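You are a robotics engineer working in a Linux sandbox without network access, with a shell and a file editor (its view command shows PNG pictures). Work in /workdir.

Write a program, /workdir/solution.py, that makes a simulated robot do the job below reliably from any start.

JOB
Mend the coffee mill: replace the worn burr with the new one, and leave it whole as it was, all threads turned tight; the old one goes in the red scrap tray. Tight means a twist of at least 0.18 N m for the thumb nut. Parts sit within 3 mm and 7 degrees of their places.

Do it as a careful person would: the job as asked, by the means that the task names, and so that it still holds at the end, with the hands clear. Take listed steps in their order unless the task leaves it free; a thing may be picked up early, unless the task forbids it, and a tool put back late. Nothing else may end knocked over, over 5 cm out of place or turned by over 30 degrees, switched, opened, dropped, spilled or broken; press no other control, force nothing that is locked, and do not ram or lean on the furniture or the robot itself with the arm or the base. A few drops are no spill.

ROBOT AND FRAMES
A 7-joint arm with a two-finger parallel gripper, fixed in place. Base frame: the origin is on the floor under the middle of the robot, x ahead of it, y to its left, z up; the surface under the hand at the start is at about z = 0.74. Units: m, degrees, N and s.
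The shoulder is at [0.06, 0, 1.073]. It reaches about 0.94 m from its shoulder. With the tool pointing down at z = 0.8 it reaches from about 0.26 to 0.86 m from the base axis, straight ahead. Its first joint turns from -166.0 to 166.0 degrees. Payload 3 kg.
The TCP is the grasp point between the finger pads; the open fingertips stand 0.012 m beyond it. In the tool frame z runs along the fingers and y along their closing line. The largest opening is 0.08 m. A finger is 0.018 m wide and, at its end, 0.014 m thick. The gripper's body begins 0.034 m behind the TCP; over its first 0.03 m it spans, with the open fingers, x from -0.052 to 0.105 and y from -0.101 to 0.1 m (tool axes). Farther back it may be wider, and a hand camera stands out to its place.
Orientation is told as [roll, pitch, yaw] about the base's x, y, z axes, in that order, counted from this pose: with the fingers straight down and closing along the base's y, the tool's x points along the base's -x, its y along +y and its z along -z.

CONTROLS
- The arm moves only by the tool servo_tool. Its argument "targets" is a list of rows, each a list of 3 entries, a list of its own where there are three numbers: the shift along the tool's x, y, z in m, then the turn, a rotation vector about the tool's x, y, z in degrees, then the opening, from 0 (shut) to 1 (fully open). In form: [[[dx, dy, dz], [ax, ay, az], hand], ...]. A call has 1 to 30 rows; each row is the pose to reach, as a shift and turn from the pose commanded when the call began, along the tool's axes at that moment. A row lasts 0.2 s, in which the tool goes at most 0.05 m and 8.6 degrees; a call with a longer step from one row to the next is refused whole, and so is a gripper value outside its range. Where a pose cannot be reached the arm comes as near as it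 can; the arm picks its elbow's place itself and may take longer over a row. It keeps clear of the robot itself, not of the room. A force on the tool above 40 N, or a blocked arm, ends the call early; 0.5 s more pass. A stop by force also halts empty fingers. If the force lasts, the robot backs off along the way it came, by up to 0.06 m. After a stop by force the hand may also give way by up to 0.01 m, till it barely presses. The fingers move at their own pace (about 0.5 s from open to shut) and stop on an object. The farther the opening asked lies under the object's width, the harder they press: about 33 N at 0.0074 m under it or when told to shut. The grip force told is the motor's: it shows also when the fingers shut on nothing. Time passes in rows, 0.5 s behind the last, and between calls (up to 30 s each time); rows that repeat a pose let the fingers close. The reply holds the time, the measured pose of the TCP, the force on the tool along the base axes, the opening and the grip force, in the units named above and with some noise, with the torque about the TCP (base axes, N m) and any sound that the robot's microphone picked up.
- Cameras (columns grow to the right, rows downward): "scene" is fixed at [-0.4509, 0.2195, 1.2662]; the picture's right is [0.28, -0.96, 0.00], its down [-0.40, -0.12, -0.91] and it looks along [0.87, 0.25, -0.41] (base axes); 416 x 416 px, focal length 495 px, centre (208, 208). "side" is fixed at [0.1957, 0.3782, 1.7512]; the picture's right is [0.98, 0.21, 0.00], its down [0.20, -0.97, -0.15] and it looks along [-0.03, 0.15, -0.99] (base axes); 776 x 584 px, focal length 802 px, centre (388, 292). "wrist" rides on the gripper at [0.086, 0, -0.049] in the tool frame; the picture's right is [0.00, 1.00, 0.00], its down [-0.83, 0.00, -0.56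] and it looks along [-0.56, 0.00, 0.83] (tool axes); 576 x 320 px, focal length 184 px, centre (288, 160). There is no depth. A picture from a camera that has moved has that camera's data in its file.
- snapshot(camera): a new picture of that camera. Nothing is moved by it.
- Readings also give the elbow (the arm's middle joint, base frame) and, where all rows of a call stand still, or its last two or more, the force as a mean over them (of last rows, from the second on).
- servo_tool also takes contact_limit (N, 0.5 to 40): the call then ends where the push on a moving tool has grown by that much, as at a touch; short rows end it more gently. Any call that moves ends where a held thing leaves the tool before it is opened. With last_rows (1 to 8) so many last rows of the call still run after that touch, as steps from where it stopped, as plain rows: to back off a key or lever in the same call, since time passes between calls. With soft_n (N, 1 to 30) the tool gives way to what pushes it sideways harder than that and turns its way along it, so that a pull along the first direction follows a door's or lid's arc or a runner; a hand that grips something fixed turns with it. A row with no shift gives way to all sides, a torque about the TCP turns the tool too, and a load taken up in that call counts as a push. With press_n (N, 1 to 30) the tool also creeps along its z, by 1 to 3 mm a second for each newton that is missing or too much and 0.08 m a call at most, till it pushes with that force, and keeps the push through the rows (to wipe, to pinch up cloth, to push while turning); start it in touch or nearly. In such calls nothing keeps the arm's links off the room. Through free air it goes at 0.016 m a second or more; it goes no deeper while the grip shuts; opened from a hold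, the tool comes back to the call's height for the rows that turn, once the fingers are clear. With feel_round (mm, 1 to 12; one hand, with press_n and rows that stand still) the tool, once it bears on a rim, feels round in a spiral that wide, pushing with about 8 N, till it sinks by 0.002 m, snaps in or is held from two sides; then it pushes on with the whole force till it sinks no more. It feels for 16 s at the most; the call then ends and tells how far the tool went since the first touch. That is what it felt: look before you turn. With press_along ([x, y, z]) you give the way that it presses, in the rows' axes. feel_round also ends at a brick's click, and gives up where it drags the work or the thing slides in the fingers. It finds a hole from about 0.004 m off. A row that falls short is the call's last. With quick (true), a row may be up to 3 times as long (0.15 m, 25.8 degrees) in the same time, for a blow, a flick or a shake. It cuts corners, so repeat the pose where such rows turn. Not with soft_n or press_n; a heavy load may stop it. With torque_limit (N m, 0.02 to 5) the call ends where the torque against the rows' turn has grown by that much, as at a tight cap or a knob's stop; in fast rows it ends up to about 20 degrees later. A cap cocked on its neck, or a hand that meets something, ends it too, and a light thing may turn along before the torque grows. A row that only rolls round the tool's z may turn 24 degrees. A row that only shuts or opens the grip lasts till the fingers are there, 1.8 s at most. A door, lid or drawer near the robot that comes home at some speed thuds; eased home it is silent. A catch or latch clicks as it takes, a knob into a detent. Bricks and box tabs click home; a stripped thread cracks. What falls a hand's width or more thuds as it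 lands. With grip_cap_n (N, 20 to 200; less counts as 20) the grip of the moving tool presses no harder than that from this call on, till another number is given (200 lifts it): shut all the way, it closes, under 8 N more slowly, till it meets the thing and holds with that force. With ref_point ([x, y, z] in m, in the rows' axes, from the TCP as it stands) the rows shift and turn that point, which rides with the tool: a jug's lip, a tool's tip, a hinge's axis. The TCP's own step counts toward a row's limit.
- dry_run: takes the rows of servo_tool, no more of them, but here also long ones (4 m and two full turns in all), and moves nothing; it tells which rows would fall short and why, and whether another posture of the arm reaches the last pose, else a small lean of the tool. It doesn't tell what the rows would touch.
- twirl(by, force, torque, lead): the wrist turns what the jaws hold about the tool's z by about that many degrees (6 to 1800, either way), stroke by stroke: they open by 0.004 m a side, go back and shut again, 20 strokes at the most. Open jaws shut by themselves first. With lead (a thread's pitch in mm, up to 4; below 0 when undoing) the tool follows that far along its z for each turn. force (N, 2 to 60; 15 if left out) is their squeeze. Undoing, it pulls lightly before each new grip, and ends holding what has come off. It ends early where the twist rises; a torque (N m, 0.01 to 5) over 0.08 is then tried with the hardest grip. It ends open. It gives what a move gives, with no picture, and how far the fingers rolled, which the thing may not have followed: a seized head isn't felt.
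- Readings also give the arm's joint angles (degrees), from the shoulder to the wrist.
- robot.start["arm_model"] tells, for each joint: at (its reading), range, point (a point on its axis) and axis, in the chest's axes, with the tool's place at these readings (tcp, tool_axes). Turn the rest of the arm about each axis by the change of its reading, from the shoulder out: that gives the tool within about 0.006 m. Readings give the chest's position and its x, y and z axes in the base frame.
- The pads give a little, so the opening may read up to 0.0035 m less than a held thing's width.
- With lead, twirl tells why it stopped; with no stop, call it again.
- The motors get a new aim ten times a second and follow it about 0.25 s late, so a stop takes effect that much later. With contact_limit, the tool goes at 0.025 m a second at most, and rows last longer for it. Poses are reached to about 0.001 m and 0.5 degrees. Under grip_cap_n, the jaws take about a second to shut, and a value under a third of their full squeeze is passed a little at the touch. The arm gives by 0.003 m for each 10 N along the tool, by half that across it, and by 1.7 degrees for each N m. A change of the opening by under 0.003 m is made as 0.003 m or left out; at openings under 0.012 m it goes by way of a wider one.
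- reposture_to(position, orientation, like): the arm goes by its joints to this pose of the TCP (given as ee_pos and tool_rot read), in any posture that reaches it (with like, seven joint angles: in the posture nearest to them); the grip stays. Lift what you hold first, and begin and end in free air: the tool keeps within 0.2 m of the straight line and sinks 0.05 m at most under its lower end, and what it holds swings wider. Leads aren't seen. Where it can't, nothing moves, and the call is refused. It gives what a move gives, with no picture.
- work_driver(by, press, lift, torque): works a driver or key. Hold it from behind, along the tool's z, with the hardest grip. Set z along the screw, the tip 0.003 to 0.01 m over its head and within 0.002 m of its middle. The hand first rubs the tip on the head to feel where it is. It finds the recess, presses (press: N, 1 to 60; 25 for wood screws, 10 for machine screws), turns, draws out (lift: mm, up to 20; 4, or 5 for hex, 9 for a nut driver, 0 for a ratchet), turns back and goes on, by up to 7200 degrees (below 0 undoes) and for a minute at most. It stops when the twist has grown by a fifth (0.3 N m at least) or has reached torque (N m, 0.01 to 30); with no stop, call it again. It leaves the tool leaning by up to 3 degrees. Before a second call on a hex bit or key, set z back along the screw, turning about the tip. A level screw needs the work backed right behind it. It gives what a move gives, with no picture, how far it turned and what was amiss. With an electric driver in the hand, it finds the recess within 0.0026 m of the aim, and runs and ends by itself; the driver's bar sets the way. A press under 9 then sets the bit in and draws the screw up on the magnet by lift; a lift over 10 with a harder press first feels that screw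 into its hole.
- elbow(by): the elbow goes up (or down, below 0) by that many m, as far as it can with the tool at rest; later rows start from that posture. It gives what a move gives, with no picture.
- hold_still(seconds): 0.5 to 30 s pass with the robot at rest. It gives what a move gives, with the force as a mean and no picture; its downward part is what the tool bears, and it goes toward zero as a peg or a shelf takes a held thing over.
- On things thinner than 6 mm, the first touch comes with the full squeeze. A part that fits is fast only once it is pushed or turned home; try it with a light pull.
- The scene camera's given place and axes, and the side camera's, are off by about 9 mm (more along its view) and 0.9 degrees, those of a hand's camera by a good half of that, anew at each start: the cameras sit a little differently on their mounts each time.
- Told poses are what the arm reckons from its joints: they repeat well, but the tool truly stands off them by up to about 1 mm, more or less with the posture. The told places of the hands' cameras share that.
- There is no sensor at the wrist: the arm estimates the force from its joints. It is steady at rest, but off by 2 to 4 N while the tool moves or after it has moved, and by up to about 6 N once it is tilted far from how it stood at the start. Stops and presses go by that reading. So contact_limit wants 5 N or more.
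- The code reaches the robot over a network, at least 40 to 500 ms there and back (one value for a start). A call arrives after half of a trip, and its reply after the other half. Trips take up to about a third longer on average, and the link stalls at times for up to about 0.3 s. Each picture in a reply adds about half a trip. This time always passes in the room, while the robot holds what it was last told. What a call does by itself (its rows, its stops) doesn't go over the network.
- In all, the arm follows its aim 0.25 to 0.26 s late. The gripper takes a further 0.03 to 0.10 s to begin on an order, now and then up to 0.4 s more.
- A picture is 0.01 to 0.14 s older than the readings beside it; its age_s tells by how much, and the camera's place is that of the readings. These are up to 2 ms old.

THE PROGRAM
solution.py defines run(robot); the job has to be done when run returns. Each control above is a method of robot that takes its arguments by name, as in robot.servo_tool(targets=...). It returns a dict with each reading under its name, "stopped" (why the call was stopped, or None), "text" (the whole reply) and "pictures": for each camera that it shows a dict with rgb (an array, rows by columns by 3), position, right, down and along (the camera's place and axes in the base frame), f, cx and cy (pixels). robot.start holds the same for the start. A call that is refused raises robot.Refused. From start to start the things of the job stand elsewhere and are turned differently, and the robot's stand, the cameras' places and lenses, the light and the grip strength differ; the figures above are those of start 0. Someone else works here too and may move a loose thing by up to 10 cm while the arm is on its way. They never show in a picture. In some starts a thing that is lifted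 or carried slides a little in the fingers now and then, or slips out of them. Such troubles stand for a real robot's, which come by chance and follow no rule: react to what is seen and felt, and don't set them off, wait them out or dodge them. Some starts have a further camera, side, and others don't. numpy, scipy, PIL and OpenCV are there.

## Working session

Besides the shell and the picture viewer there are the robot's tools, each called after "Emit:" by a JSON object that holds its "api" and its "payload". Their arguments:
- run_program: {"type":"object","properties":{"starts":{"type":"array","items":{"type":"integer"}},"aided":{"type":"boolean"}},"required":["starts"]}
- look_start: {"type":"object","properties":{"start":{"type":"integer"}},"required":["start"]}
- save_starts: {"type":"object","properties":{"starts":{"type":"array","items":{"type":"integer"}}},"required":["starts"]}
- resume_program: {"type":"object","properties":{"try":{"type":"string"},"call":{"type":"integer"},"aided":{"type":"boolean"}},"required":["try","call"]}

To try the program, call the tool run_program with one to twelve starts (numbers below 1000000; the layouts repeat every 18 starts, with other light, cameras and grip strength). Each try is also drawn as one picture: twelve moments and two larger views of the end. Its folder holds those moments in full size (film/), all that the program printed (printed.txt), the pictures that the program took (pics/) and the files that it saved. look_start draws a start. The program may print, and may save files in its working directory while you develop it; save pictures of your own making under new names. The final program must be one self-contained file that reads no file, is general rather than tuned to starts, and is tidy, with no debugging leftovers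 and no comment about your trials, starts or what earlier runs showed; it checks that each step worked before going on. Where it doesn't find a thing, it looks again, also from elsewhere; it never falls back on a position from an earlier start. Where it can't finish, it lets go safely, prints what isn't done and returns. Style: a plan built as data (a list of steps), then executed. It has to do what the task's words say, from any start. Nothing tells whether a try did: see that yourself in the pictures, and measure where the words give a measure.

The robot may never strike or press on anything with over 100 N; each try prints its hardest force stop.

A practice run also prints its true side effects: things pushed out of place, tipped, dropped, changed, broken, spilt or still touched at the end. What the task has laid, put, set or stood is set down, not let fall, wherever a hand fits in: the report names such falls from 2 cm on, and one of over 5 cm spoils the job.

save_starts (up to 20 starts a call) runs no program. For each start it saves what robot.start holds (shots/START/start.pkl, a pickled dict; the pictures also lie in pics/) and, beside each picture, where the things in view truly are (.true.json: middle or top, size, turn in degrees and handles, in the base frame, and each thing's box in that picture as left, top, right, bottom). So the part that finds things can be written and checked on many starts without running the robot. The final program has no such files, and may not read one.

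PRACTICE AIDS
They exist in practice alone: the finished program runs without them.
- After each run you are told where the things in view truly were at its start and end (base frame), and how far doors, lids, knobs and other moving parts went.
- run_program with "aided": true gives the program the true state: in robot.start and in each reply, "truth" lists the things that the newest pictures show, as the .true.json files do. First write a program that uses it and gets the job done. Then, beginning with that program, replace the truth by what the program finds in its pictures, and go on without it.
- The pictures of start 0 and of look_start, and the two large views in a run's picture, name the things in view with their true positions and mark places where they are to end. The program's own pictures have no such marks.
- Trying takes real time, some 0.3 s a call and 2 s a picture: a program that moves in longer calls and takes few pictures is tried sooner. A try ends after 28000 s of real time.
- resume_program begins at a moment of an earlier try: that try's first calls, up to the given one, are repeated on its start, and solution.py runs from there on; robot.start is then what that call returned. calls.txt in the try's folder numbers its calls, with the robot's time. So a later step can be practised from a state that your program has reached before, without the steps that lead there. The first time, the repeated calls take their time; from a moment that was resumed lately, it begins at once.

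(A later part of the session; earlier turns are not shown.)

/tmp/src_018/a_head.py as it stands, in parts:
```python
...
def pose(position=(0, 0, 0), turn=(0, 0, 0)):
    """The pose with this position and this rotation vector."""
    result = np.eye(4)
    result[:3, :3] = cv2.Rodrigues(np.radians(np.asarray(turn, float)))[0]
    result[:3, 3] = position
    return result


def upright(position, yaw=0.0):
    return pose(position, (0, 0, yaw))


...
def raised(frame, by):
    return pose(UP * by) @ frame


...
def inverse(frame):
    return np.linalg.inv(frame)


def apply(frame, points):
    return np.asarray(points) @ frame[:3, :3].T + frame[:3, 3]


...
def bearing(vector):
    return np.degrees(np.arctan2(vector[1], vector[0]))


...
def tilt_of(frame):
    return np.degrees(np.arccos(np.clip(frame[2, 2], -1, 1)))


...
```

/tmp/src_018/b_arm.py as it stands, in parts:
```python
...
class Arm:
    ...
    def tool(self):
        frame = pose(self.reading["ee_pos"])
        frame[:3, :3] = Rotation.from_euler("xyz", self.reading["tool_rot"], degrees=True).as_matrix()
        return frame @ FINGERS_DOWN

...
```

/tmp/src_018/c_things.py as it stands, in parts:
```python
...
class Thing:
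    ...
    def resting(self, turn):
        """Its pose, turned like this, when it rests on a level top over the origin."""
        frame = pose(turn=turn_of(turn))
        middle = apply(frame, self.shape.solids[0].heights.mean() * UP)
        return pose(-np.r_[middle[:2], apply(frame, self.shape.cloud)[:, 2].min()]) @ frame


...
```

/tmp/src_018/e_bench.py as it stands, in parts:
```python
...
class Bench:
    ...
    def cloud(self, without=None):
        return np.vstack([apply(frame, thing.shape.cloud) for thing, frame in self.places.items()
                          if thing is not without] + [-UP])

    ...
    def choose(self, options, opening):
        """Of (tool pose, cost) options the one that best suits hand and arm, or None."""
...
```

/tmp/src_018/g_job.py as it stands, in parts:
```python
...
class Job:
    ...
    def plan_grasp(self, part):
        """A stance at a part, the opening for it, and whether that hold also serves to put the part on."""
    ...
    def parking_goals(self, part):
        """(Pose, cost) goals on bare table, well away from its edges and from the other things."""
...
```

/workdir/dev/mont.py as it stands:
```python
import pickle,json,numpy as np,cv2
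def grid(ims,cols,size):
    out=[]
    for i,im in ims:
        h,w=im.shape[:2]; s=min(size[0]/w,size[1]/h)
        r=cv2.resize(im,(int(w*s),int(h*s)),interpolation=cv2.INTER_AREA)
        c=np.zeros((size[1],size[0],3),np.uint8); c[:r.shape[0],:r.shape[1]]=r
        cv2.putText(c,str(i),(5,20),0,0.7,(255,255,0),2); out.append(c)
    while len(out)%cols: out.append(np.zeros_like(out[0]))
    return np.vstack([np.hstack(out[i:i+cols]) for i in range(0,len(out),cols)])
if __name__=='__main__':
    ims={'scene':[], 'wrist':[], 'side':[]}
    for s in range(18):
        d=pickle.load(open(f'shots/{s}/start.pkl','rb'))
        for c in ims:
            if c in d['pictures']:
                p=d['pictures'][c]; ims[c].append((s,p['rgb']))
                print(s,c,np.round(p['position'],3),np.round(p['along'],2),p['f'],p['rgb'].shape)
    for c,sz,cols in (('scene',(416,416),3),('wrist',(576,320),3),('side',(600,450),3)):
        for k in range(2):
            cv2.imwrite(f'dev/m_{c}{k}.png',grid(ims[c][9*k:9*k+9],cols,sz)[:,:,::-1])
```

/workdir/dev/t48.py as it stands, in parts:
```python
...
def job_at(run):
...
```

Emit:
{"api": "run_program", "payload": {"starts": [100,101,102,103,104,105,106,107,108,109,110,111]}}

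```text
start 100: the program ran to its end; ended at 1445 s after 428 calls; force stops 2, the hardest at 40 N; side effects: none; picture: runs/018_start100/film.png
truly, at the start (base frame, m): new burr middle [0.611, 0.309, 0.762], turned -77.0 degrees; mill crank middle [0.613, 0.399, 0.882], turned -120.0 degrees; thumb nut middle [0.63, 0.43, 0.89], turned 180.0 degrees; worn burr middle [0.63, 0.43, 0.844], turned 180.0 degrees; scrap top [0.48, 0.515, 0.744], turned 91.0 degrees; rubber seal middle [0.595, -0.205, 0.758], turned 180.0 degrees; fermenting jar leaflet middle [0.65, 0.143, 0.873], turned 0.0 degrees; seal rest middle [0.595, -0.205, 0.748], turned 180.0 degrees; lid insert middle [0.695, -0.09, 0.748], turned 180.0 degrees; chilli jar middle [0.81, -0.16, 0.793], turned 0.0 degrees
truly, at the end (base frame, m): new burr middle [0.532, 0.282, 0.753], turned 14.0 degrees; mill crank middle [0.738, 0.348, 0.755], turned 90.0 degrees; thumb nut middle [0.506, 0.362, 0.747], turned 54.0 degrees; worn burr middle [0.477, 0.515, 0.766], turned 16.0 degrees; scrap top [0.48, 0.515, 0.744], turned 91.0 degrees; fermenting jar leaflet middle [0.655, 0.137, 0.873], turned 0.0 degrees; red scrap tray middle [0.48, 0.515, 0.75], turned 91.0 degrees
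The new burr slipped out of the fingers.
The new burr slipped out of the fingers.
Stopped, as the arm met something on its way. Not done: put the new burr on; put the crank on; put the thumb nut on; run the thumb nut down; tighten the thumb nut; check the mill; check the scrap tray.

start 101: the program ran to its end; ended at 684 s after 349 calls; force stops 0; side effects: none; picture: runs/018_start101/film.png
truly, at the start (base frame, m): new burr middle [0.602, 0.192, 0.762], turned -90.0 degrees; mill crank middle [0.645, 0.291, 0.882], turned -75.0 degrees; thumb nut middle [0.636, 0.325, 0.89], turned -135.0 degrees; worn burr middle [0.636, 0.325, 0.844], turned -135.0 degrees; scrap top [0.491, 0.331, 0.744], turned -48.0 degrees; red scrap tray middle [0.491, 0.331, 0.75], turned -48.0 degrees
truly, at the end (base frame, m): new burr middle [0.637, 0.325, 0.844], turned -61.0 degrees; mill crank middle [0.642, 0.291, 0.882], turned -80.0 degrees; thumb nut middle [0.636, 0.325, 0.89], turned -139.0 degrees; worn burr middle [0.478, 0.35, 0.766], turned 132.0 degrees; scrap top [0.491, 0.331, 0.744], turned -48.0 degrees; red scrap tray middle [0.491, 0.331, 0.75], turned -48.0 degrees
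The thumb nut slipped out of the fingers.
The mill has its new burr, and the worn one is in the scrap tray.

start 102: the program ran to its end; ended at 798 s after 420 calls; force stops 0; side effects: none; picture: runs/018_start102/film.png
truly, at the start (base frame, m): new burr middle [0.758, -0.088, 0.762], turned -154.0 degrees; mill crank middle [0.7, 0.012, 0.882], turned -30.0 degrees; thumb nut middle [0.67, 0.03, 0.89], turned -90.0 degrees; worn burr middle [0.67, 0.03, 0.844], turned -90.0 degrees; scrap top [0.656, -0.134, 0.744], turned -2.0 degrees
truly, at the end (base frame, m): new burr middle [0.67, 0.03, 0.844], turned -167.0 degrees; mill crank middle [0.7, 0.012, 0.882], turned -31.0 degrees; thumb nut middle [0.67, 0.03, 0.89], turned -32.0 degrees; worn burr middle [0.656, -0.131, 0.766], turned -166.0 degrees; scrap top [0.656, -0.134, 0.744], turned -2.0 degrees; red scrap tray middle [0.656, -0.134, 0.75], turned -2.0 degrees; fermenting jar leaflet middle [0.956, 0.05, 0.873], turned 90.0 degrees
The thumb nut slipped out of the fingers.
The thumb nut slipped out of the fingers.
The mill has its new burr, and the worn one is in the scrap tray.

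start 103: the program ran to its end; ended at 1473 s after 563 calls; force stops 0; side effects: none; picture: runs/018_start103/film.png
truly, at the start (base frame, m): new burr middle [0.25, 0.575, 0.762], turned 71.0 degrees; mill crank middle [0.451, 0.61, 0.882], turned 15.0 degrees; thumb nut middle [0.417, 0.601, 0.89], turned -45.0 degrees; worn burr middle [0.417, 0.601, 0.844], turned -45.0 degrees; scrap top [0.55, 0.527, 0.744], turned 50.0 degrees
truly, at the end (base frame, m): new burr middle [0.417, 0.602, 0.844], turned -70.0 degrees; mill crank middle [0.45, 0.61, 0.882], turned 14.0 degrees; thumb nut middle [0.417, 0.601, 0.89], turned 16.0 degrees; worn burr middle [0.552, 0.528, 0.766], turned 36.0 degrees; scrap top [0.55, 0.527, 0.744], turned 50.0 degrees; red scrap tray middle [0.55, 0.527, 0.75], turned 50.0 degrees; fermenting jar leaflet middle [0.605, 0.818, 0.873], turned 135.0 degrees
The new burr slipped out of the fingers.
The new burr slipped out of the fingers.
The mill has its new burr, and the worn one is in the scrap tray.

start 104: the program ran to its end; ended at 671 s after 313 calls; force stops 0; side effects: none; picture: runs/018_start104/film.png
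truly, at the start (base frame, m): new burr middle [0.3, 0.525, 0.762], turned -76.0 degrees; mill crank middle [0.486, 0.575, 0.882], turned 15.0 degrees; thumb nut middle [0.452, 0.566, 0.89], turned -45.0 degrees; worn burr middle [0.452, 0.566, 0.844], turned -45.0 degrees; scrap top [0.583, 0.466, 0.744], turned -32.0 degrees
truly, at the end (base frame, m): new burr middle [0.452, 0.566, 0.844], turned 39.0 degrees; mill crank middle [0.486, 0.574, 0.882], turned 14.0 degrees; thumb nut middle [0.452, 0.566, 0.89], turned -96.0 degrees; worn burr middle [0.587, 0.464, 0.766], turned 14.0 degrees; scrap top [0.583, 0.466, 0.744], turned -32.0 degrees; red scrap tray middle [0.583, 0.466, 0.75], turned -32.0 degrees; fermenting jar leaflet middle [0.641, 0.783, 0.873], turned 135.0 degrees
The new burr slipped out of the fingers.
The mill has its new burr, and the worn one is in the scrap tray.

start 105: the program ran to its end; ended at 605 s after 291 calls; force stops 0; side effects: none; picture: runs/018_start105/film.png
truly, at the start (base frame, m): new burr middle [0.595, 0.618, 0.762], turned -123.0 degrees; mill crank middle [0.451, 0.61, 0.882], turned 15.0 degrees; thumb nut middle [0.417, 0.601, 0.89], turned -45.0 degrees; worn burr middle [0.417, 0.601, 0.844], turned -45.0 degrees; scrap top [0.45, 0.433, 0.744], turned 58.0 degrees
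truly, at the end (base frame, m): new burr middle [0.417, 0.601, 0.844], turned -32.0 degrees; mill crank middle [0.45, 0.61, 0.882], turned 15.0 degrees; thumb nut middle [0.417, 0.601, 0.89], turned -81.0 degrees; worn burr middle [0.454, 0.433, 0.766], turned 178.0 degrees; scrap top [0.45, 0.433, 0.744], turned 58.0 degrees; red scrap tray middle [0.45, 0.433, 0.75], turned 58.0 degrees
The mill has its new burr, and the worn one is in the scrap tray.

start 106: the program ran to its end; ended at 655 s after 302 calls; force stops 0; side effects: none; picture: runs/018_start106/film.png
truly, at the start (base frame, m): new burr middle [0.383, 0.554, 0.762], turned -108.0 degrees; mill crank middle [0.486, 0.645, 0.882], turned 15.0 degrees; thumb nut middle [0.453, 0.636, 0.89], turned -45.0 degrees; worn burr middle [0.453, 0.636, 0.844], turned -45.0 degrees; scrap top [0.566, 0.592, 0.748], turned 40.0 degrees
truly, at the end (base frame, m): new burr middle [0.453, 0.636, 0.844], turned -20.0 degrees; mill crank middle [0.486, 0.646, 0.882], turned 16.0 degrees; thumb nut middle [0.453, 0.636, 0.89], turned 150.0 degrees; worn burr middle [0.576, 0.585, 0.769], turned -65.0 degrees; scrap top [0.566, 0.592, 0.748], turned 39.0 degrees; red scrap tray middle [0.566, 0.591, 0.754], turned 39.0 degrees; fermenting jar leaflet middle [0.641, 0.853, 0.873], turned 135.0 degrees
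The mill has its new burr, and the worn one is in the scrap tray.

start 107: the program ran to its end; ended at 639 s after 314 calls; force stops 0; side effects: none; picture: runs/018_start107/film.png
truly, at the start (base frame, m): new burr middle [0.291, 0.536, 0.762], turned -163.0 degrees; mill crank middle [0.451, 0.61, 0.882], turned 15.0 degrees; thumb nut middle [0.417, 0.601, 0.89], turned -45.0 degrees; worn burr middle [0.417, 0.601, 0.844], turned -45.0 degrees; scrap top [0.285, 0.753, 0.744], turned 5.0 degrees
truly, at the end (base frame, m): new burr middle [0.417, 0.601, 0.844], turned -164.0 degrees; mill crank middle [0.451, 0.609, 0.882], turned 14.0 degrees; thumb nut middle [0.417, 0.601, 0.89], turned -97.0 degrees; worn burr middle [0.287, 0.757, 0.766], turned 123.0 degrees; scrap top [0.285, 0.753, 0.744], turned 5.0 degrees; red scrap tray middle [0.285, 0.753, 0.75], turned 5.0 degrees; tower ring middle [0.085, 0.827, 0.75], turned -45.0 degrees; tower ring middle [0.209, 0.951, 0.75], turned -45.0 degrees; fermenting jar leaflet middle [0.605, 0.818, 0.873], turned 135.0 degrees; amber coffee chamber middle [0.032, 0.972, 0.773], turned -45.0 degrees
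The thumb nut slipped out of the fingers.
The mill has its new burr, and the worn one is in the scrap tray.

start 108: the program ran to its end; ended at 601 s after 299 calls; force stops 0; side effects: none; picture: runs/018_start108/film.png
truly, at the start (base frame, m): new burr middle [0.363, 0.62, 0.762], turned -120.0 degrees; mill crank middle [0.221, 0.574, 0.882], turned -75.0 degrees; thumb nut middle [0.212, 0.608, 0.89], turned -135.0 degrees; worn burr middle [0.212, 0.608, 0.844], turned -135.0 degrees; scrap top [0.085, 0.515, 0.744], turned -53.0 degrees; fermenting jar leaflet middle [0.429, 0.42, 0.873], turned 45.0 degrees; red scrap tray middle [0.085, 0.515, 0.75], turned -53.0 degrees
truly, at the end (base frame, m): new burr middle [0.212, 0.608, 0.844], turned -30.0 degrees; mill crank middle [0.22, 0.575, 0.882], turned -76.0 degrees; thumb nut middle [0.212, 0.608, 0.89], turned 91.0 degrees; worn burr middle [0.086, 0.515, 0.766], turned -144.0 degrees; scrap top [0.085, 0.515, 0.744], turned -53.0 degrees; red scrap tray middle [0.085, 0.515, 0.75], turned -53.0 degrees; fermenting jar leaflet middle [0.429, 0.42, 0.873], turned 45.0 degrees
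The mill has its new burr, and the worn one is in the scrap tray.

start 109: the program ran to its end; ended at 669 s after 330 calls; force stops 0; side effects: none; picture: runs/018_start109/film.png
truly, at the start (base frame, m): new burr middle [0.348, 0.66, 0.762], turned 91.0 degrees; mill crank middle [0.557, 0.575, 0.882], turned 15.0 degrees; thumb nut middle [0.523, 0.566, 0.89], turned -45.0 degrees; worn burr middle [0.523, 0.566, 0.844], turned -45.0 degrees; scrap top [0.581, 0.413, 0.744], turned 24.0 degrees
truly, at the end (base frame, m): new burr middle [0.523, 0.566, 0.844], turned -150.0 degrees; mill crank middle [0.557, 0.574, 0.882], turned 13.0 degrees; thumb nut middle [0.523, 0.566, 0.89], turned 161.0 degrees; worn burr middle [0.581, 0.414, 0.766], turned -142.0 degrees; scrap top [0.581, 0.413, 0.744], turned 24.0 degrees; red scrap tray middle [0.581, 0.413, 0.75], turned 24.0 degrees
The mill has its new burr, and the worn one is in the scrap tray.

start 110: the program ran to its end; ended at 595 s after 292 calls; force stops 0; side effects: none; picture: runs/018_start110/film.png
truly, at the start (base frame, m): new burr middle [0.542, 0.48, 0.762], turned 87.0 degrees; mill crank middle [0.416, 0.504, 0.882], turned 15.0 degrees; thumb nut middle [0.382, 0.495, 0.89], turned -45.0 degrees; worn burr middle [0.382, 0.495, 0.844], turned -45.0 degrees; scrap top [0.444, 0.337, 0.744], turned 11.0 degrees
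truly, at the end (base frame, m): new burr middle [0.382, 0.495, 0.844], turned 41.0 degrees; mill crank middle [0.415, 0.504, 0.882], turned 14.0 degrees; thumb nut middle [0.382, 0.495, 0.89], turned 162.0 degrees; worn burr middle [0.444, 0.339, 0.766], turned -152.0 degrees; scrap top [0.444, 0.337, 0.744], turned 11.0 degrees; red scrap tray middle [0.444, 0.337, 0.75], turned 11.0 degrees
The mill has its new burr, and the worn one is in the scrap tray.

start 111: the program ran to its end; ended at 416 s after 163 calls; force stops 0; side effects: none; picture: runs/018_start111/film.png
truly, at the start (base frame, m): new burr middle [0.554, -0.684, 0.762], turned -97.0 degrees; mill crank middle [0.575, -0.557, 0.882], turned -75.0 degrees; thumb nut middle [0.566, -0.523, 0.89], turned -135.0 degrees; worn burr middle [0.566, -0.523, 0.844], turned -135.0 degrees; scrap top [0.407, -0.519, 0.744], turned -47.0 degrees
truly, at the end (base frame, m): new burr middle [0.58, -0.652, 0.753], turned -2.0 degrees; mill crank middle [0.732, -0.323, 0.755], turned 0.0 degrees; thumb nut middle [0.677, -0.384, 0.747], turned 167.0 degrees; worn burr middle [0.409, -0.517, 0.766], turned 177.0 degrees; scrap top [0.407, -0.519, 0.744], turned -47.0 degrees; red scrap tray middle [0.407, -0.519, 0.75], turned -47.0 degrees; fermenting jar leaflet middle [0.782, -0.711, 0.873], turned 45.0 degrees
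The new burr slipped out of the fingers.
Stopped, as the hand cannot get at the new burr. Not done: put the new burr on; put the crank on; put the thumb nut on; run the thumb nut down; tighten the thumb nut; check the mill; check the scrap tray.
```

View /workdir/runs/018_start100/film.png

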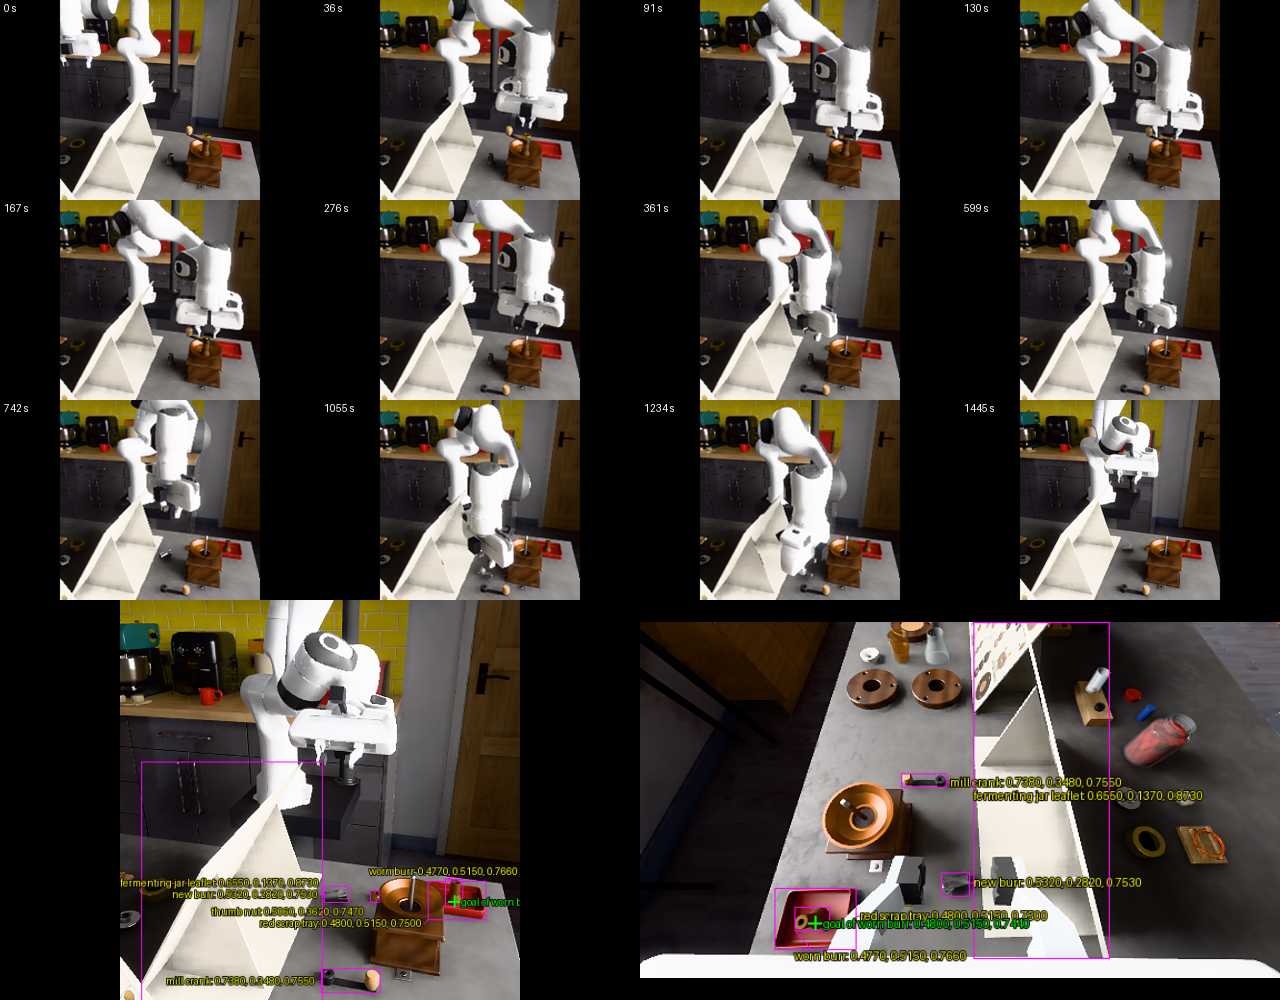

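```bash
cd /workdir/runs; ls 018_start100 018_start100/film; ls 018_start100/pics | tail -8; wc -l 018_start100/calls.txt; sed -n '130,500p' 018_start100/calls.txt | cut -c1-170 | awk 'NR<40 || NR>270'
```

```text
018_start100:
calls.txt
film
film.png
pics
printed.txt
solution.py

018_start100/film:
00_0s.png
01_36s.png
02_91s.png
03_130s.png
04_167s.png
05_276s.png
06_361s.png
07_599s.png
08_742s.png
09_1055s.png
10_1234s.png
11_1445s.png
445_wrist.json
445_wrist.png
453_wrist.json
453_wrist.png
457_wrist.json
457_wrist.png
461_wrist.json
461_wrist.png
428 018_start100/calls.txt
130 303.4 s servo_tool
131 306.3 s servo_tool
132 311.6 s reposture_to
133 314.5 s reposture_to
134 315.8 s reposture_to
135 315.9 s snapshot
136 319.5 s reposture_to
137 323.0 s reposture_to
138 323.9 s reposture_to
139 324.0 s snapshot
140 325.4 s reposture_to
141 328.8 s reposture_to
142 328.9 s snapshot
143 332.7 s reposture_to
144 333.6 s reposture_to
145 333.9 s snapshot
146 360.8 s servo_tool
147 360.9 s snapshot
148 365.6 s reposture_to
149 369.0 s reposture_to
150 370.1 s reposture_to
151 370.2 s snapshot
152 375.1 s reposture_to
153 378.5 s reposture_to
154 379.6 s reposture_to
155 379.7 s snapshot
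156 410.7 s servo_tool
157 416.4 s reposture_to
158 419.9 s reposture_to
159 421.2 s reposture_to
160 421.3 s snapshot
161 422.9 s servo_tool
162 425.7 s servo_tool
163 426.9 s servo_tool
164 429.3 s servo_tool
165 434.9 s reposture_to
166 436.1 s servo_tool
167 437.5 s servo_tool
168 441.1 s reposture_to
400 1335.7 s reposture_to
401 1337.1 s reposture_to
402 1337.8 s reposture_to
403 1338.0 s snapshot
404 1343.3 s reposture_to
405 1346.8 s reposture_to
406 1348.0 s reposture_to
407 1348.1 s snapshot
408 1352.7 s reposture_to
409 1355.9 s reposture_to
410 1357.1 s reposture_to
411 1357.2 s snapshot
412 1376.6 s servo_tool
413 1380.5 s reposture_to
414 1382.3 s reposture_to
415 1384.5 s reposture_to
416 1385.5 s servo_tool
417 1388.1 s servo_tool
418 1389.3 s servo_tool
419 1391.7 s servo_tool
420 1415.1 s reposture_to
421 1419.9 s reposture_to
422 1421.2 s reposture_to
423 1439.6 s reposture_to
424 1440.6 s reposture_to
425 1441.9 s reposture_to
426 1443.0 s servo_tool
427 1444.2 s servo_tool
428 1445.3 s servo_tool
```

```bash
cd /workdir/dev; cat ../runs/018_start100/pics/461_wrist.json; cat > t67.py <<'EOF'
import sys,glob,json,numpy as np,cv2
from mont import grid
run=sys.argv[1]; lo,hi=int(sys.argv[2]),int(sys.argv[3]); every=int(sys.argv[4]) if len(sys.argv)>4 else 1
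ims=[]
for f in sorted(glob.glob(f'/workdir/runs/{run}/pics/*_wrist.png')):
    n=int(f.split('/')[-1].split('_')[0])
    if lo<=n<=hi: ims.append((str(n),cv2.imread(f)[:,:,::-1]))
print(len(ims),[a for a,_ in ims])
cv2.imwrite('/workdir/dev/z.png',grid(ims[::every][:30],5,(320,178))[:,:,::-1])
EOF
python t67.py 018_start100 128 470 3; awk '{printf "%s:%s ", $1, substr($4,1,2)} END{print ""}' ../runs/018_start100/calls.txt | cut -c800-
```

```text
{"position": [0.4936, 0.3631, 0.9064], "right": [0.5417, 0.8406, -0.0006], "down": [0.6961, -0.4482, 0.5608], "along": [0.4711, -0.3043, -0.828], "f": 184.0, "cx": 288.0, "cy": 160.0, "age_s": 0.02}57 ['136', '145', '153', '163', '167', '171', '174', '177', '181', '185', '191', '202', '206', '209', '214', '218', '222', '227', '231', '234', '239', '243', '247', '260', '270', '280', '284', '288', '292', '297', '301', '306', '309', '312', '316', '321', '325', '339', '347', '349', '353', '364', '373', '375', '379', '390', '399', '401', '405', '417', '425', '428', '432', '445', '453', '457', '461']
se 131:se 132:re 133:re 134:re 135:sn 136:re 137:re 138:re 139:sn 140:re 141:re 142:sn 143:re 144:re 145:sn 146:se 147:sn 148:re 149:re 150:re 151:sn 152:re 153:re 154:re 155:sn 156:se 157:re 158:re 159:re 160:sn 161:se 162:se 163:se 164:se 165:re 166:se 167:se 168:re 169:re 170:sn 171:re 172:re 173:re 174:sn 175:re 176:re 177:sn 178:re 179:re 180:re 181:sn 182:re 183:re 184:re 185:sn 186:re 187:re 188:re 189:sn 190:re 191:re 192:re 193:sn 194:re 195:re 196:re 197:sn 198:re 199:re 200:sn 201:re 202:re 203:re 204:sn 205:re 206:re 207:re 208:sn 209:re 210:re 211:re 212:sn 213:se 214:re 215:re 216:re 217:se 218:se 219:se 220:se 221:re 222:re 223:re 224:sn 225:se 226:se 227:se 228:se 229:se 230:re 231:re 232:re 233:sn 234:se 235:se 236:se 237:se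 238:se 239:se 240:re 241:re 242:re 243:sn 244:re 245:re 246:re 247:sn 248:re 249:re 250:sn 251:re 252:re 253:re 254:sn 255:re 256:re 257:re 258:sn 259:re 260:re 261:re 262:sn 263:re 264:re 265:re 266:sn 267:re 268:re 269:sn 270:re 271:re 272:sn 273:re 274:re 275:re 276:sn 277:re 278:re 279:re 280:sn 281:re 282:re 283:re 284:sn 285:se 286:re 287:re 288:re 289:se 290:se 291:se 292:se 293:re 294:re 295:re 296:sn 297:se 298:se 299:se 300:se 301:re 302:re 303:re 304:sn 305:re 306:sn 307:re 308:re 309:re 310:sn 311:se 312:re 313:re 314:re 315:se 316:se 317:se 318:se 319:se 320:sn 321:se 322:se 323:se 324:se 325:re 326:re 327:re 328:sn 329:re 330:sn 331:re 332:re 333:re 334:sn 335:se 336:re 337:re 338:re 339:se 340:se 341:se 342:se 343:se 344:sn 345:se 346:se 347:se 348:se 349:re 350:re 351:re 352:sn 353:re 354:sn 355:re 356:re 357:re 358:sn 359:se 360:re 361:re 362:re 363:se 364:se 365:se 366:se 367:re 368:re 369:sn 370:se 371:se 372:se 373:se 374:re 375:re 376:re 377:sn 378:re 379:sn 380:re 381:re 382:re 383:sn 384:se 385:re 386:re 387:re 388:se 389:se 390:se 391:se 392:re 393:re 394:re 395:sn 396:se 397:se 398:se 399:se 400:re 401:re 402:re 403:sn 404:re 405:re 406:re 407:sn 408:re 409:re 410:re 411:sn 412:se 413:re 414:re 415:re 416:se 417:se 418:se 419:se 420:re 421:re 422:re 423:re 424:re 425:re 426:se 427:se 428:se 
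```

View /workdir/dev/z.png

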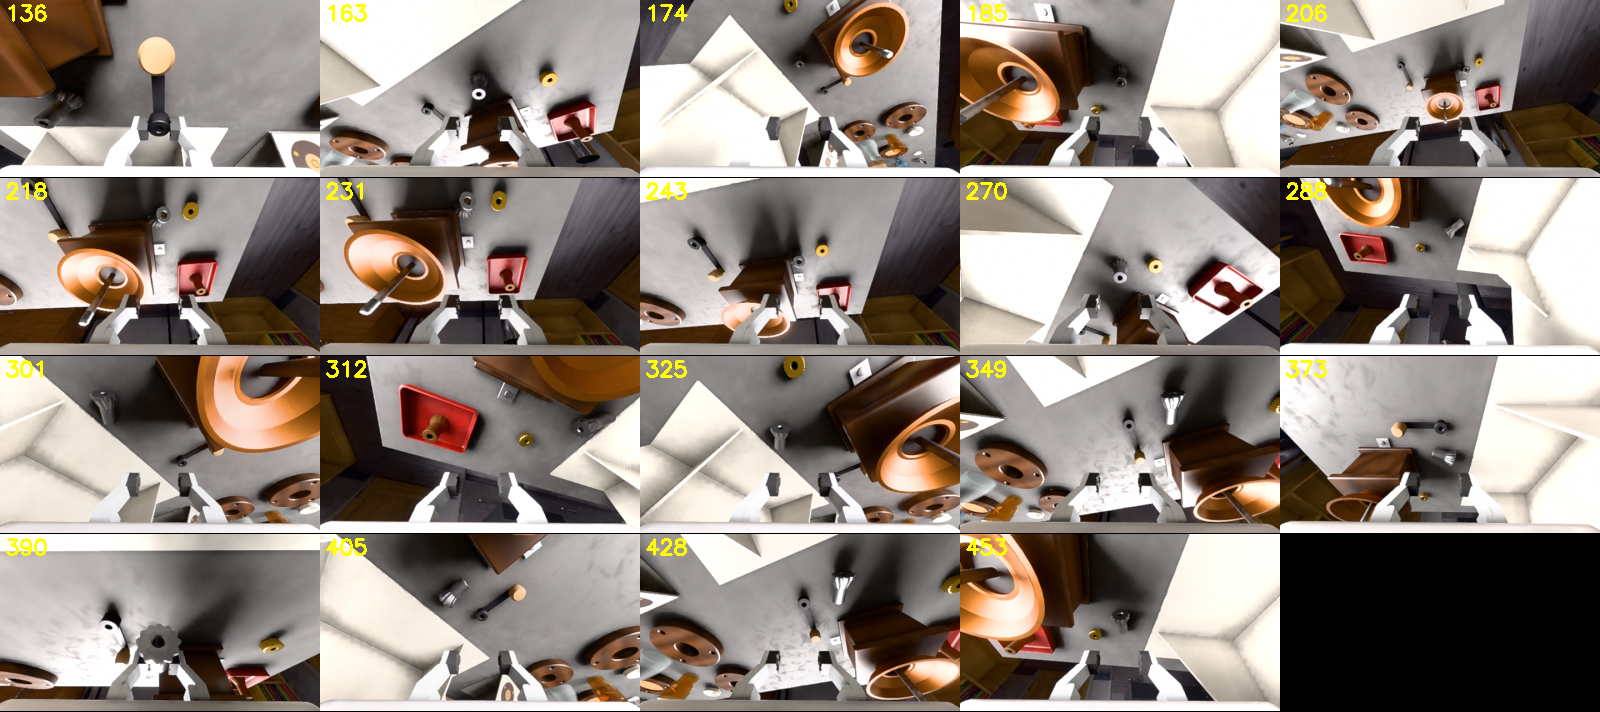

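```bash
cd /workdir/dev; python t67.py 018_start111 140 470 1
```

```text
9 ['149', '157', '168', '178', '180', '184', '188', '190', '193']
```

View /workdir/runs/018_start111/film.png

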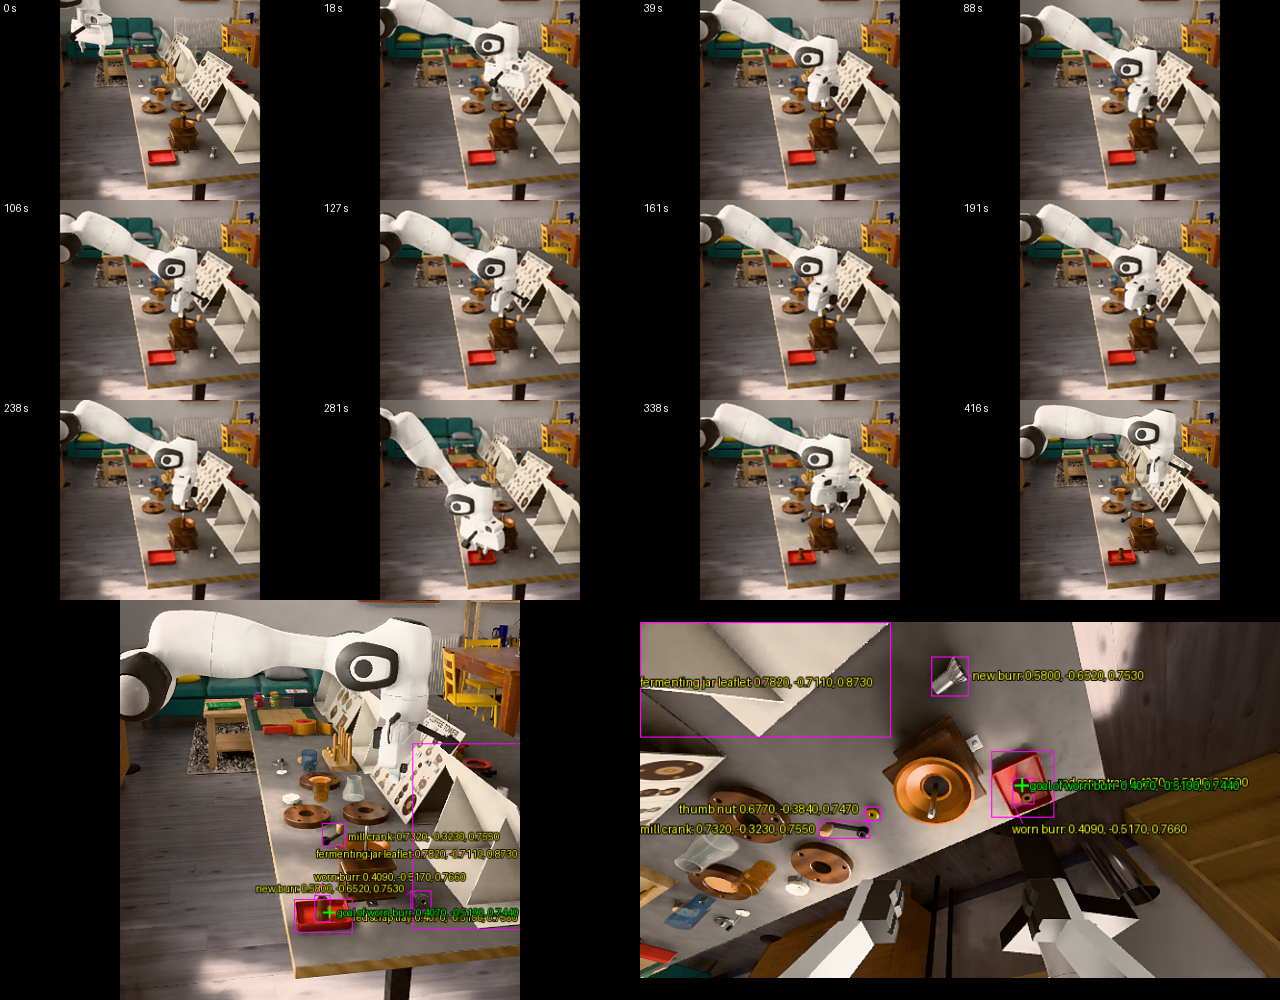

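```bash
cd /workdir/dev; cat t44.py | head -40; cat > t68.py <<'EOF'
from t48 import *
def lean(t): return np.degrees(np.arcsin(t[2,0]))
def prepared(run):
    job,_=job_at(run); b=job.bench
    for part in (S.NUT,S.CRANK):
        st,op,ok=job.plan_grasp(part); b.hold=S.inverse(st.tool)@job.places.pop(part); b.load=part
        s=b.choose([(g@S.inverse(b.hold),c) for g,c in job.parking_goals(part)],op)
        job.places[part]=s.tool@b.hold; b.load=None
    job.places[S.WORN_BURR]=S.raised(job.places[S.TRAY],.004)
    return job
def lying(xy,yaw,part=S.NEW_BURR): return S.upright((*xy,.74),yaw)@part.resting(S.pose(turn=part.tumbles[0]))
def rounds(job,frame,part=S.NEW_BURR,n=5,tip=40):
    b=job.bench; job.tried=[]; out=[]
    for k in range(n):
        job.places[part]=frame; b.load=None
        try: st,op,ok=job.plan_grasp(part)
        except S.Failed: out.append('NOGRASP'); break
        b.hold=S.inverse(st.tool)@job.places.pop(part); b.load=part
        s=b.choose([(g@S.inverse(b.hold),c) for g,c in job.parking_goals(part)],op)
        if not s: out.append('NOPARK'); break
        g=s.tool@b.hold
        out.append('%.0f/%.3f>%.0f/%.3f t%.0f (%.2f %.2f) y%.0f'%(lean(st.tool),st.cost,lean(s.tool),s.cost,S.tilt_of(g),*g[:2,3],S.bearing(g[:3,2])))
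        if S.tilt_of(g)<tip: out.append('OK'); break
        frame=lying(S.apply(g,(0,0,.012))[:2],S.bearing(g[:3,2]),part)
    b.load=None
    return out
if __name__=='__main__':
    run=sys.argv[1]; job=prepared(run); xy=[float(a) for a in sys.argv[2:4]]
    print({t.name:np.round(f[:2,3],3).tolist() for t,f in job.places.items()})
    for yaw in range(0,360,45):
        t=time.time(); print(yaw,rounds(job,lying(xy,yaw),n=3),'%.0fs'%(time.time()-t),flush=True)
EOF
export OMP_NUM_THREADS=1 OPENBLAS_NUM_THREADS=1; (timeout 550 python t68.py 015_start46 0.57 0.30 > /tmp/a0.txt 2>&1 & timeout 550 python t68.py 016_start57 0.58 -0.652 > /tmp/a1.txt 2>&1; wait); cat /tmp/a0.txt /tmp/a1.txt
```

```text
from t33 import *
def state(run):
    fn=f'/workdir/dev/bare_{run}.pkl'
    if not os.path.exists(fn):
        mount,mill=calib(run); sn=[x for x in snaps(load(run)) if 'survey' in x[3]]
        k=max(i for i,x in enumerate(sn) if 'find_mill' in x[3]); sn=sn[k:k+7]
        V=[S.View(p,mount,tool_of(r),r['grip_width']) for p,r,*_ in sn]
        txt=open(f'/workdir/runs/{run}/printed.txt').read()
        bare,room=S.bare_table(V,mill[:3,3],[(S.WHOLE_MILL.shape,mill)])
        P={}
        for n,t in (('leaflet stand','L'),('scrap tray','T'),('new burr','B')):
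            m=re.search(r'spot %s .*?\] \((\S+) (\S+) (\S+) t0 y(\S+)\)'%n,txt)
            if m: P[t]=S.upright([float(m[i]) for i in (1,2,3)],float(m[4]))
        parks=[np.array(m.split(),float) for m in re.findall(r'carry stance [^\[]*\[([^\]]*)\]',txt)[:2]]
        pickle.dump((bare,room,mill,P,parks),open(fn,'wb'))
    return pickle.load(open(fn,'rb'))
RUNS=['016_start%d'%i for i in (54,55,56,57,58,59,60,61,62,53,49)]+['015_start%d'%i for i in (45,46,47,48,50,51,52)]
if __name__=='__main__':
    ims=[]
    for run in RUNS:
        bare,room,mill,P,parks=state(run)
        im=np.zeros((400,400,3),np.uint8); px=lambda p:(200+(np.asarray(p)[...,:2]-mill[:2,3])*(500,-500)).round().astype(int)
        for u,r in zip(px(bare),room): im[u[1]-1:u[1]+1,u[0]-1:u[0]+1]=int(80+min(r,.12)*1400)
        for t,th,c in (('L',S.LEAFLET,(0,0,255)),('T',S.TRAY,(255,0,0)),('B',S.NEW_BURR,(0,255,255))):
            if t in P:
                for u in px(S.apply(P[t],th.shape.cloud)): cv2.circle(im,tuple(map(int,u)),0,c,-1)
        for u in px(S.apply(mill,S.MILL.shape.cloud)): cv2.circle(im,tuple(map(int,u)),0,(160,90,0),-1)
        for p,c in zip(parks,((255,255,0),(0,200,0))): cv2.circle(im,tuple(map(int,px(p))),6,c,-1)
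        cv2.line(im,(200,200),tuple(map(int,px((0,0)))),(255,0,255),1)
        ims.append((run,im))
    save(ims,6,(260,260))
{'mill': [0.63, 0.43], 'leaflet stand': [0.648, 0.145], 'scrap tray': [0.48, 0.517], 'new burr': [0.61, 0.31], 'worn burr': [0.48, 0.517], 'thumb nut': [0.734, 0.314], 'crank': [0.506, 0.37]}
0 ['NOGRASP'] 36s
45 ['12/0.139>-18/0.221 t68 (0.53 0.32) y-90', '-6/0.132>57/0.166 t38 (0.53 0.31) y-55', 'OK'] 55s
90 ['12/0.143>-18/0.221 t68 (0.53 0.32) y-90', '-6/0.132>57/0.166 t38 (0.53 0.31) y-55', 'OK'] 64s
135 ['-6/0.218>-27/0.251 t78 (0.51 0.30) y0', '-18/0.119>60/0.138 t25 (0.53 0.31) y-52', 'OK'] 51s
180 ['NOGRASP'] 37s
225 ['-0/0.126>57/0.173 t41 (0.52 0.30) y-15', '18/0.173>57/0.209 t59 (0.51 0.30) y-15', '-15/0.206>-27/0.268 t86 (0.53 0.32) y0'] 66s
270 ['-3/0.122>57/0.167 t38 (0.52 0.31) y-30', 'OK'] 21s
315 ['-3/0.143>63/0.157 t35 (0.52 0.30) y11', 'OK'] 21s
{'mill': [0.566, -0.524], 'leaflet stand': [0.782, -0.71], 'scrap tray': [0.409, -0.518], 'new burr': [0.555, -0.685], 'worn burr': [0.409, -0.518], 'thumb nut': [0.678, -0.384], 'crank': [0.698, -0.324]}
0 ['NOGRASP'] 32s
45 ['NOGRASP'] 181s
90 ['NOGRASP'] 88s
135 ['NOGRASP'] 219s
```

```bash
cd /workdir; cat > solution.py <<'EOF'
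import pickle
def run(robot):
    s = robot.start
    print({k: v for k, v in s.items() if k not in ('pictures', 'truth', 'arm_model', 'text')})
    print(s['text'][:900])
    out = [s]
    for cam in ('scene', 'wrist', 'side'):
        try: out.append(robot.snapshot(camera=cam))
        except robot.Refused: pass
    pickle.dump(out, open('probe.pkl', 'wb'))
EOF
cd dev; cat > t69.py <<'EOF'
from t68 import *
import cProfile,pstats
job=prepared('015_start46')
pr=cProfile.Profile(); pr.enable(); print(rounds(job,lying((.57,.3),45),n=2)); print(rounds(job,lying((.57,.3),0),n=2)); pr.disable()
pstats.Stats(pr).sort_stats('cumtime').print_stats(24)
print(len(job.bench.cloud()),[(t.name,len(t.shape.cloud)) for t in job.places])
EOF
OMP_NUM_THREADS=1 nohup python t69.py > /tmp/a0.txt 2>&1 &
```

```text
(no output)
```

Emit:
{"api": "resume_program", "payload": {"try": "018_start100", "call": 422, "aided": true}}

```text
start 100: the program ran to its end; ended at 1422 s after 3 calls; force stops 1, the hardest at 40 N; side effects: cm burr is still touched; ferment leaflet is still touched; picture: runs/019_start100/film.png
truly, at the start (base frame, m): new burr middle [0.611, 0.309, 0.762], turned -77.0 degrees; mill crank middle [0.613, 0.399, 0.882], turned -120.0 degrees; thumb nut middle [0.63, 0.43, 0.89], turned 180.0 degrees; worn burr middle [0.63, 0.43, 0.844], turned 180.0 degrees; scrap top [0.48, 0.515, 0.744], turned 91.0 degrees; rubber seal middle [0.595, -0.205, 0.758], turned 180.0 degrees; fermenting jar leaflet middle [0.65, 0.143, 0.873], turned 0.0 degrees; seal rest middle [0.595, -0.205, 0.748], turned 180.0 degrees; lid insert middle [0.695, -0.09, 0.748], turned 180.0 degrees; chilli jar middle [0.81, -0.16, 0.793], turned 0.0 degrees
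truly, at the end (base frame, m): new burr middle [0.526, 0.273, 0.989], turned -80.0 degrees; mill crank middle [0.738, 0.348, 0.755], turned 90.0 degrees; thumb nut middle [0.506, 0.362, 0.747], turned 54.0 degrees; worn burr middle [0.477, 0.515, 0.766], turned 16.0 degrees; scrap top [0.48, 0.515, 0.744], turned 91.0 degrees; fermenting jar leaflet middle [0.651, 0.14, 0.873], turned 0.0 degrees; red scrap tray middle [0.48, 0.515, 0.75], turned 91.0 degrees
{'stopped': 'the force on the tool passed its limit at 40 N (the readings are from after the stop); the commanded pose is now the measured one', 'clock': 1421.2, 'ee_pos': [0.5255, 0.2727, 0.9939], 'tool_rot': [6.8, 56.1, -176.3], 'ft_force': [-0.7, -1.2, 0.2], 'ft_torque': [0.6, -0.32, -0.01], 'grip_width': 0.0197, 'gripper_force': 39.2, 'joint angles': [-26.9, -3.8, 60.5, 140.7, -102.9, 29.6, -53.5], 'elbow': [0.1099, 0.0549, 1.391], 'chest position': [0.0005, -0.0003, 1.0729], 'chest axes': [[1.0, -0.0001, -0.0002], [0.0001, 1.0, 0.0001], [0.0002, -0.0001, 1.0]], 'stops so far': '1, the hardest at 40 N'}
clock: 1421.2
ee_pos: [0.5255, 0.2727, 0.9939]
tool_rot: [6.8, 56.1, -176.3]
ft_force: [-0.7, -1.2, 0.2]
ft_torque: [0.6, -0.32, -0.01]
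grip_width: 0.0197
gripper_force: 39.2
joint angles: [-26.9, -3.8, 60.5, 140.7, -102.9, 29.6, -53.5]
elbow: [0.1099, 0.0549, 1.391]
chest position: [0.0005, -0.0003, 1.0729]
chest axes: [[1.0, -0.0001, -0.0002], [0.0001, 1.0, 0.0001], [0.0002, -0.0001, 1.0]]
stops so far: 1, the hardest at 40 N
stopped: the force on the tool passed its limit at 40 N (the readings are from after the stop); the commanded pose is now the measured one
```

```bash
cd /workdir; cat /tmp/src_018/*.py > solution.py; cut -c1-160 /tmp/a0.txt
```

```text
['12/0.139>-18/0.221 t68 (0.53 0.32) y-90', '-6/0.132>57/0.166 t38 (0.53 0.31) y-55', 'OK']
['NOGRASP']
         10756527 function calls (10728201 primitive calls) in 91.426 seconds

   Ordered by: cumulative time
   List reduced from 166 to 24 due to restriction <24>

   ncalls  tottime  percall  cumtime  percall filename:lineno(function)
        2    0.016    0.008   91.424   45.712 /workdir/dev/t68.py:12(rounds)
        3    0.133    0.044   73.072   24.357 /tmp/sol.py:1226(plan_grasp)
    54541    4.593    0.000   67.586    0.001 /tmp/sol.py:203(clearance)
        9    0.228    0.025   63.789    7.088 /tmp/sol.py:902(choose)
84994/56668    0.307    0.000   61.237    0.001 {built-in method builtins.min}
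   254273    0.589    0.000   52.230    0.000 /tmp/sol.py:207(<genexpr>)
    18570    1.158    0.000   51.379    0.003 /tmp/sol.py:889(hand_cost)
   199732   14.618    0.000   50.466    0.000 /tmp/sol.py:103(box_distance)
   797281   40.520    0.000   40.520    0.000 {method 'reduce' of 'numpy.ufunc' objects}
   219888    0.287    0.000   23.253    0.000 {method 'max' of 'numpy.ndarray' objects}
    29416    0.065    0.000   20.503    0.001 /tmp/sol.py:896(<genexpr>)
        2    0.546    0.273    9.129    4.564 /tmp/sol.py:1364(parking_goals)
     1314    0.017    0.000    8.332    0.006 /tmp/sol.py:188(posture)
     1314    0.943    0.001    8.295    0.006 /tmp/sol.py:171(solve)
   111580    4.504    0.000    4.551    0.000 /tmp/sol.py:67(apply)
     1566    0.004    0.000    3.622    0.002 /tmp/sol.py:917(<genexpr>)
     1044    1.802    0.002    3.618    0.003 /tmp/sol.py:194(link_clearance)
   128586    0.982    0.000    3.513    0.000 /tmp/sol.py:29(pose)
    67020    0.161    0.000    2.995    0.000 /tmp/sol.py:63(inverse)
    10285    1.064    0.000    2.925    0.000 /tmp/sol.py:159(links)


6619 [('mill', 1894), ('leaflet stand', 2277), ('scrap tray', 340), ('worn burr', 564), ('thumb nut', 283), ('crank', 696), ('new burr', 564)]
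```

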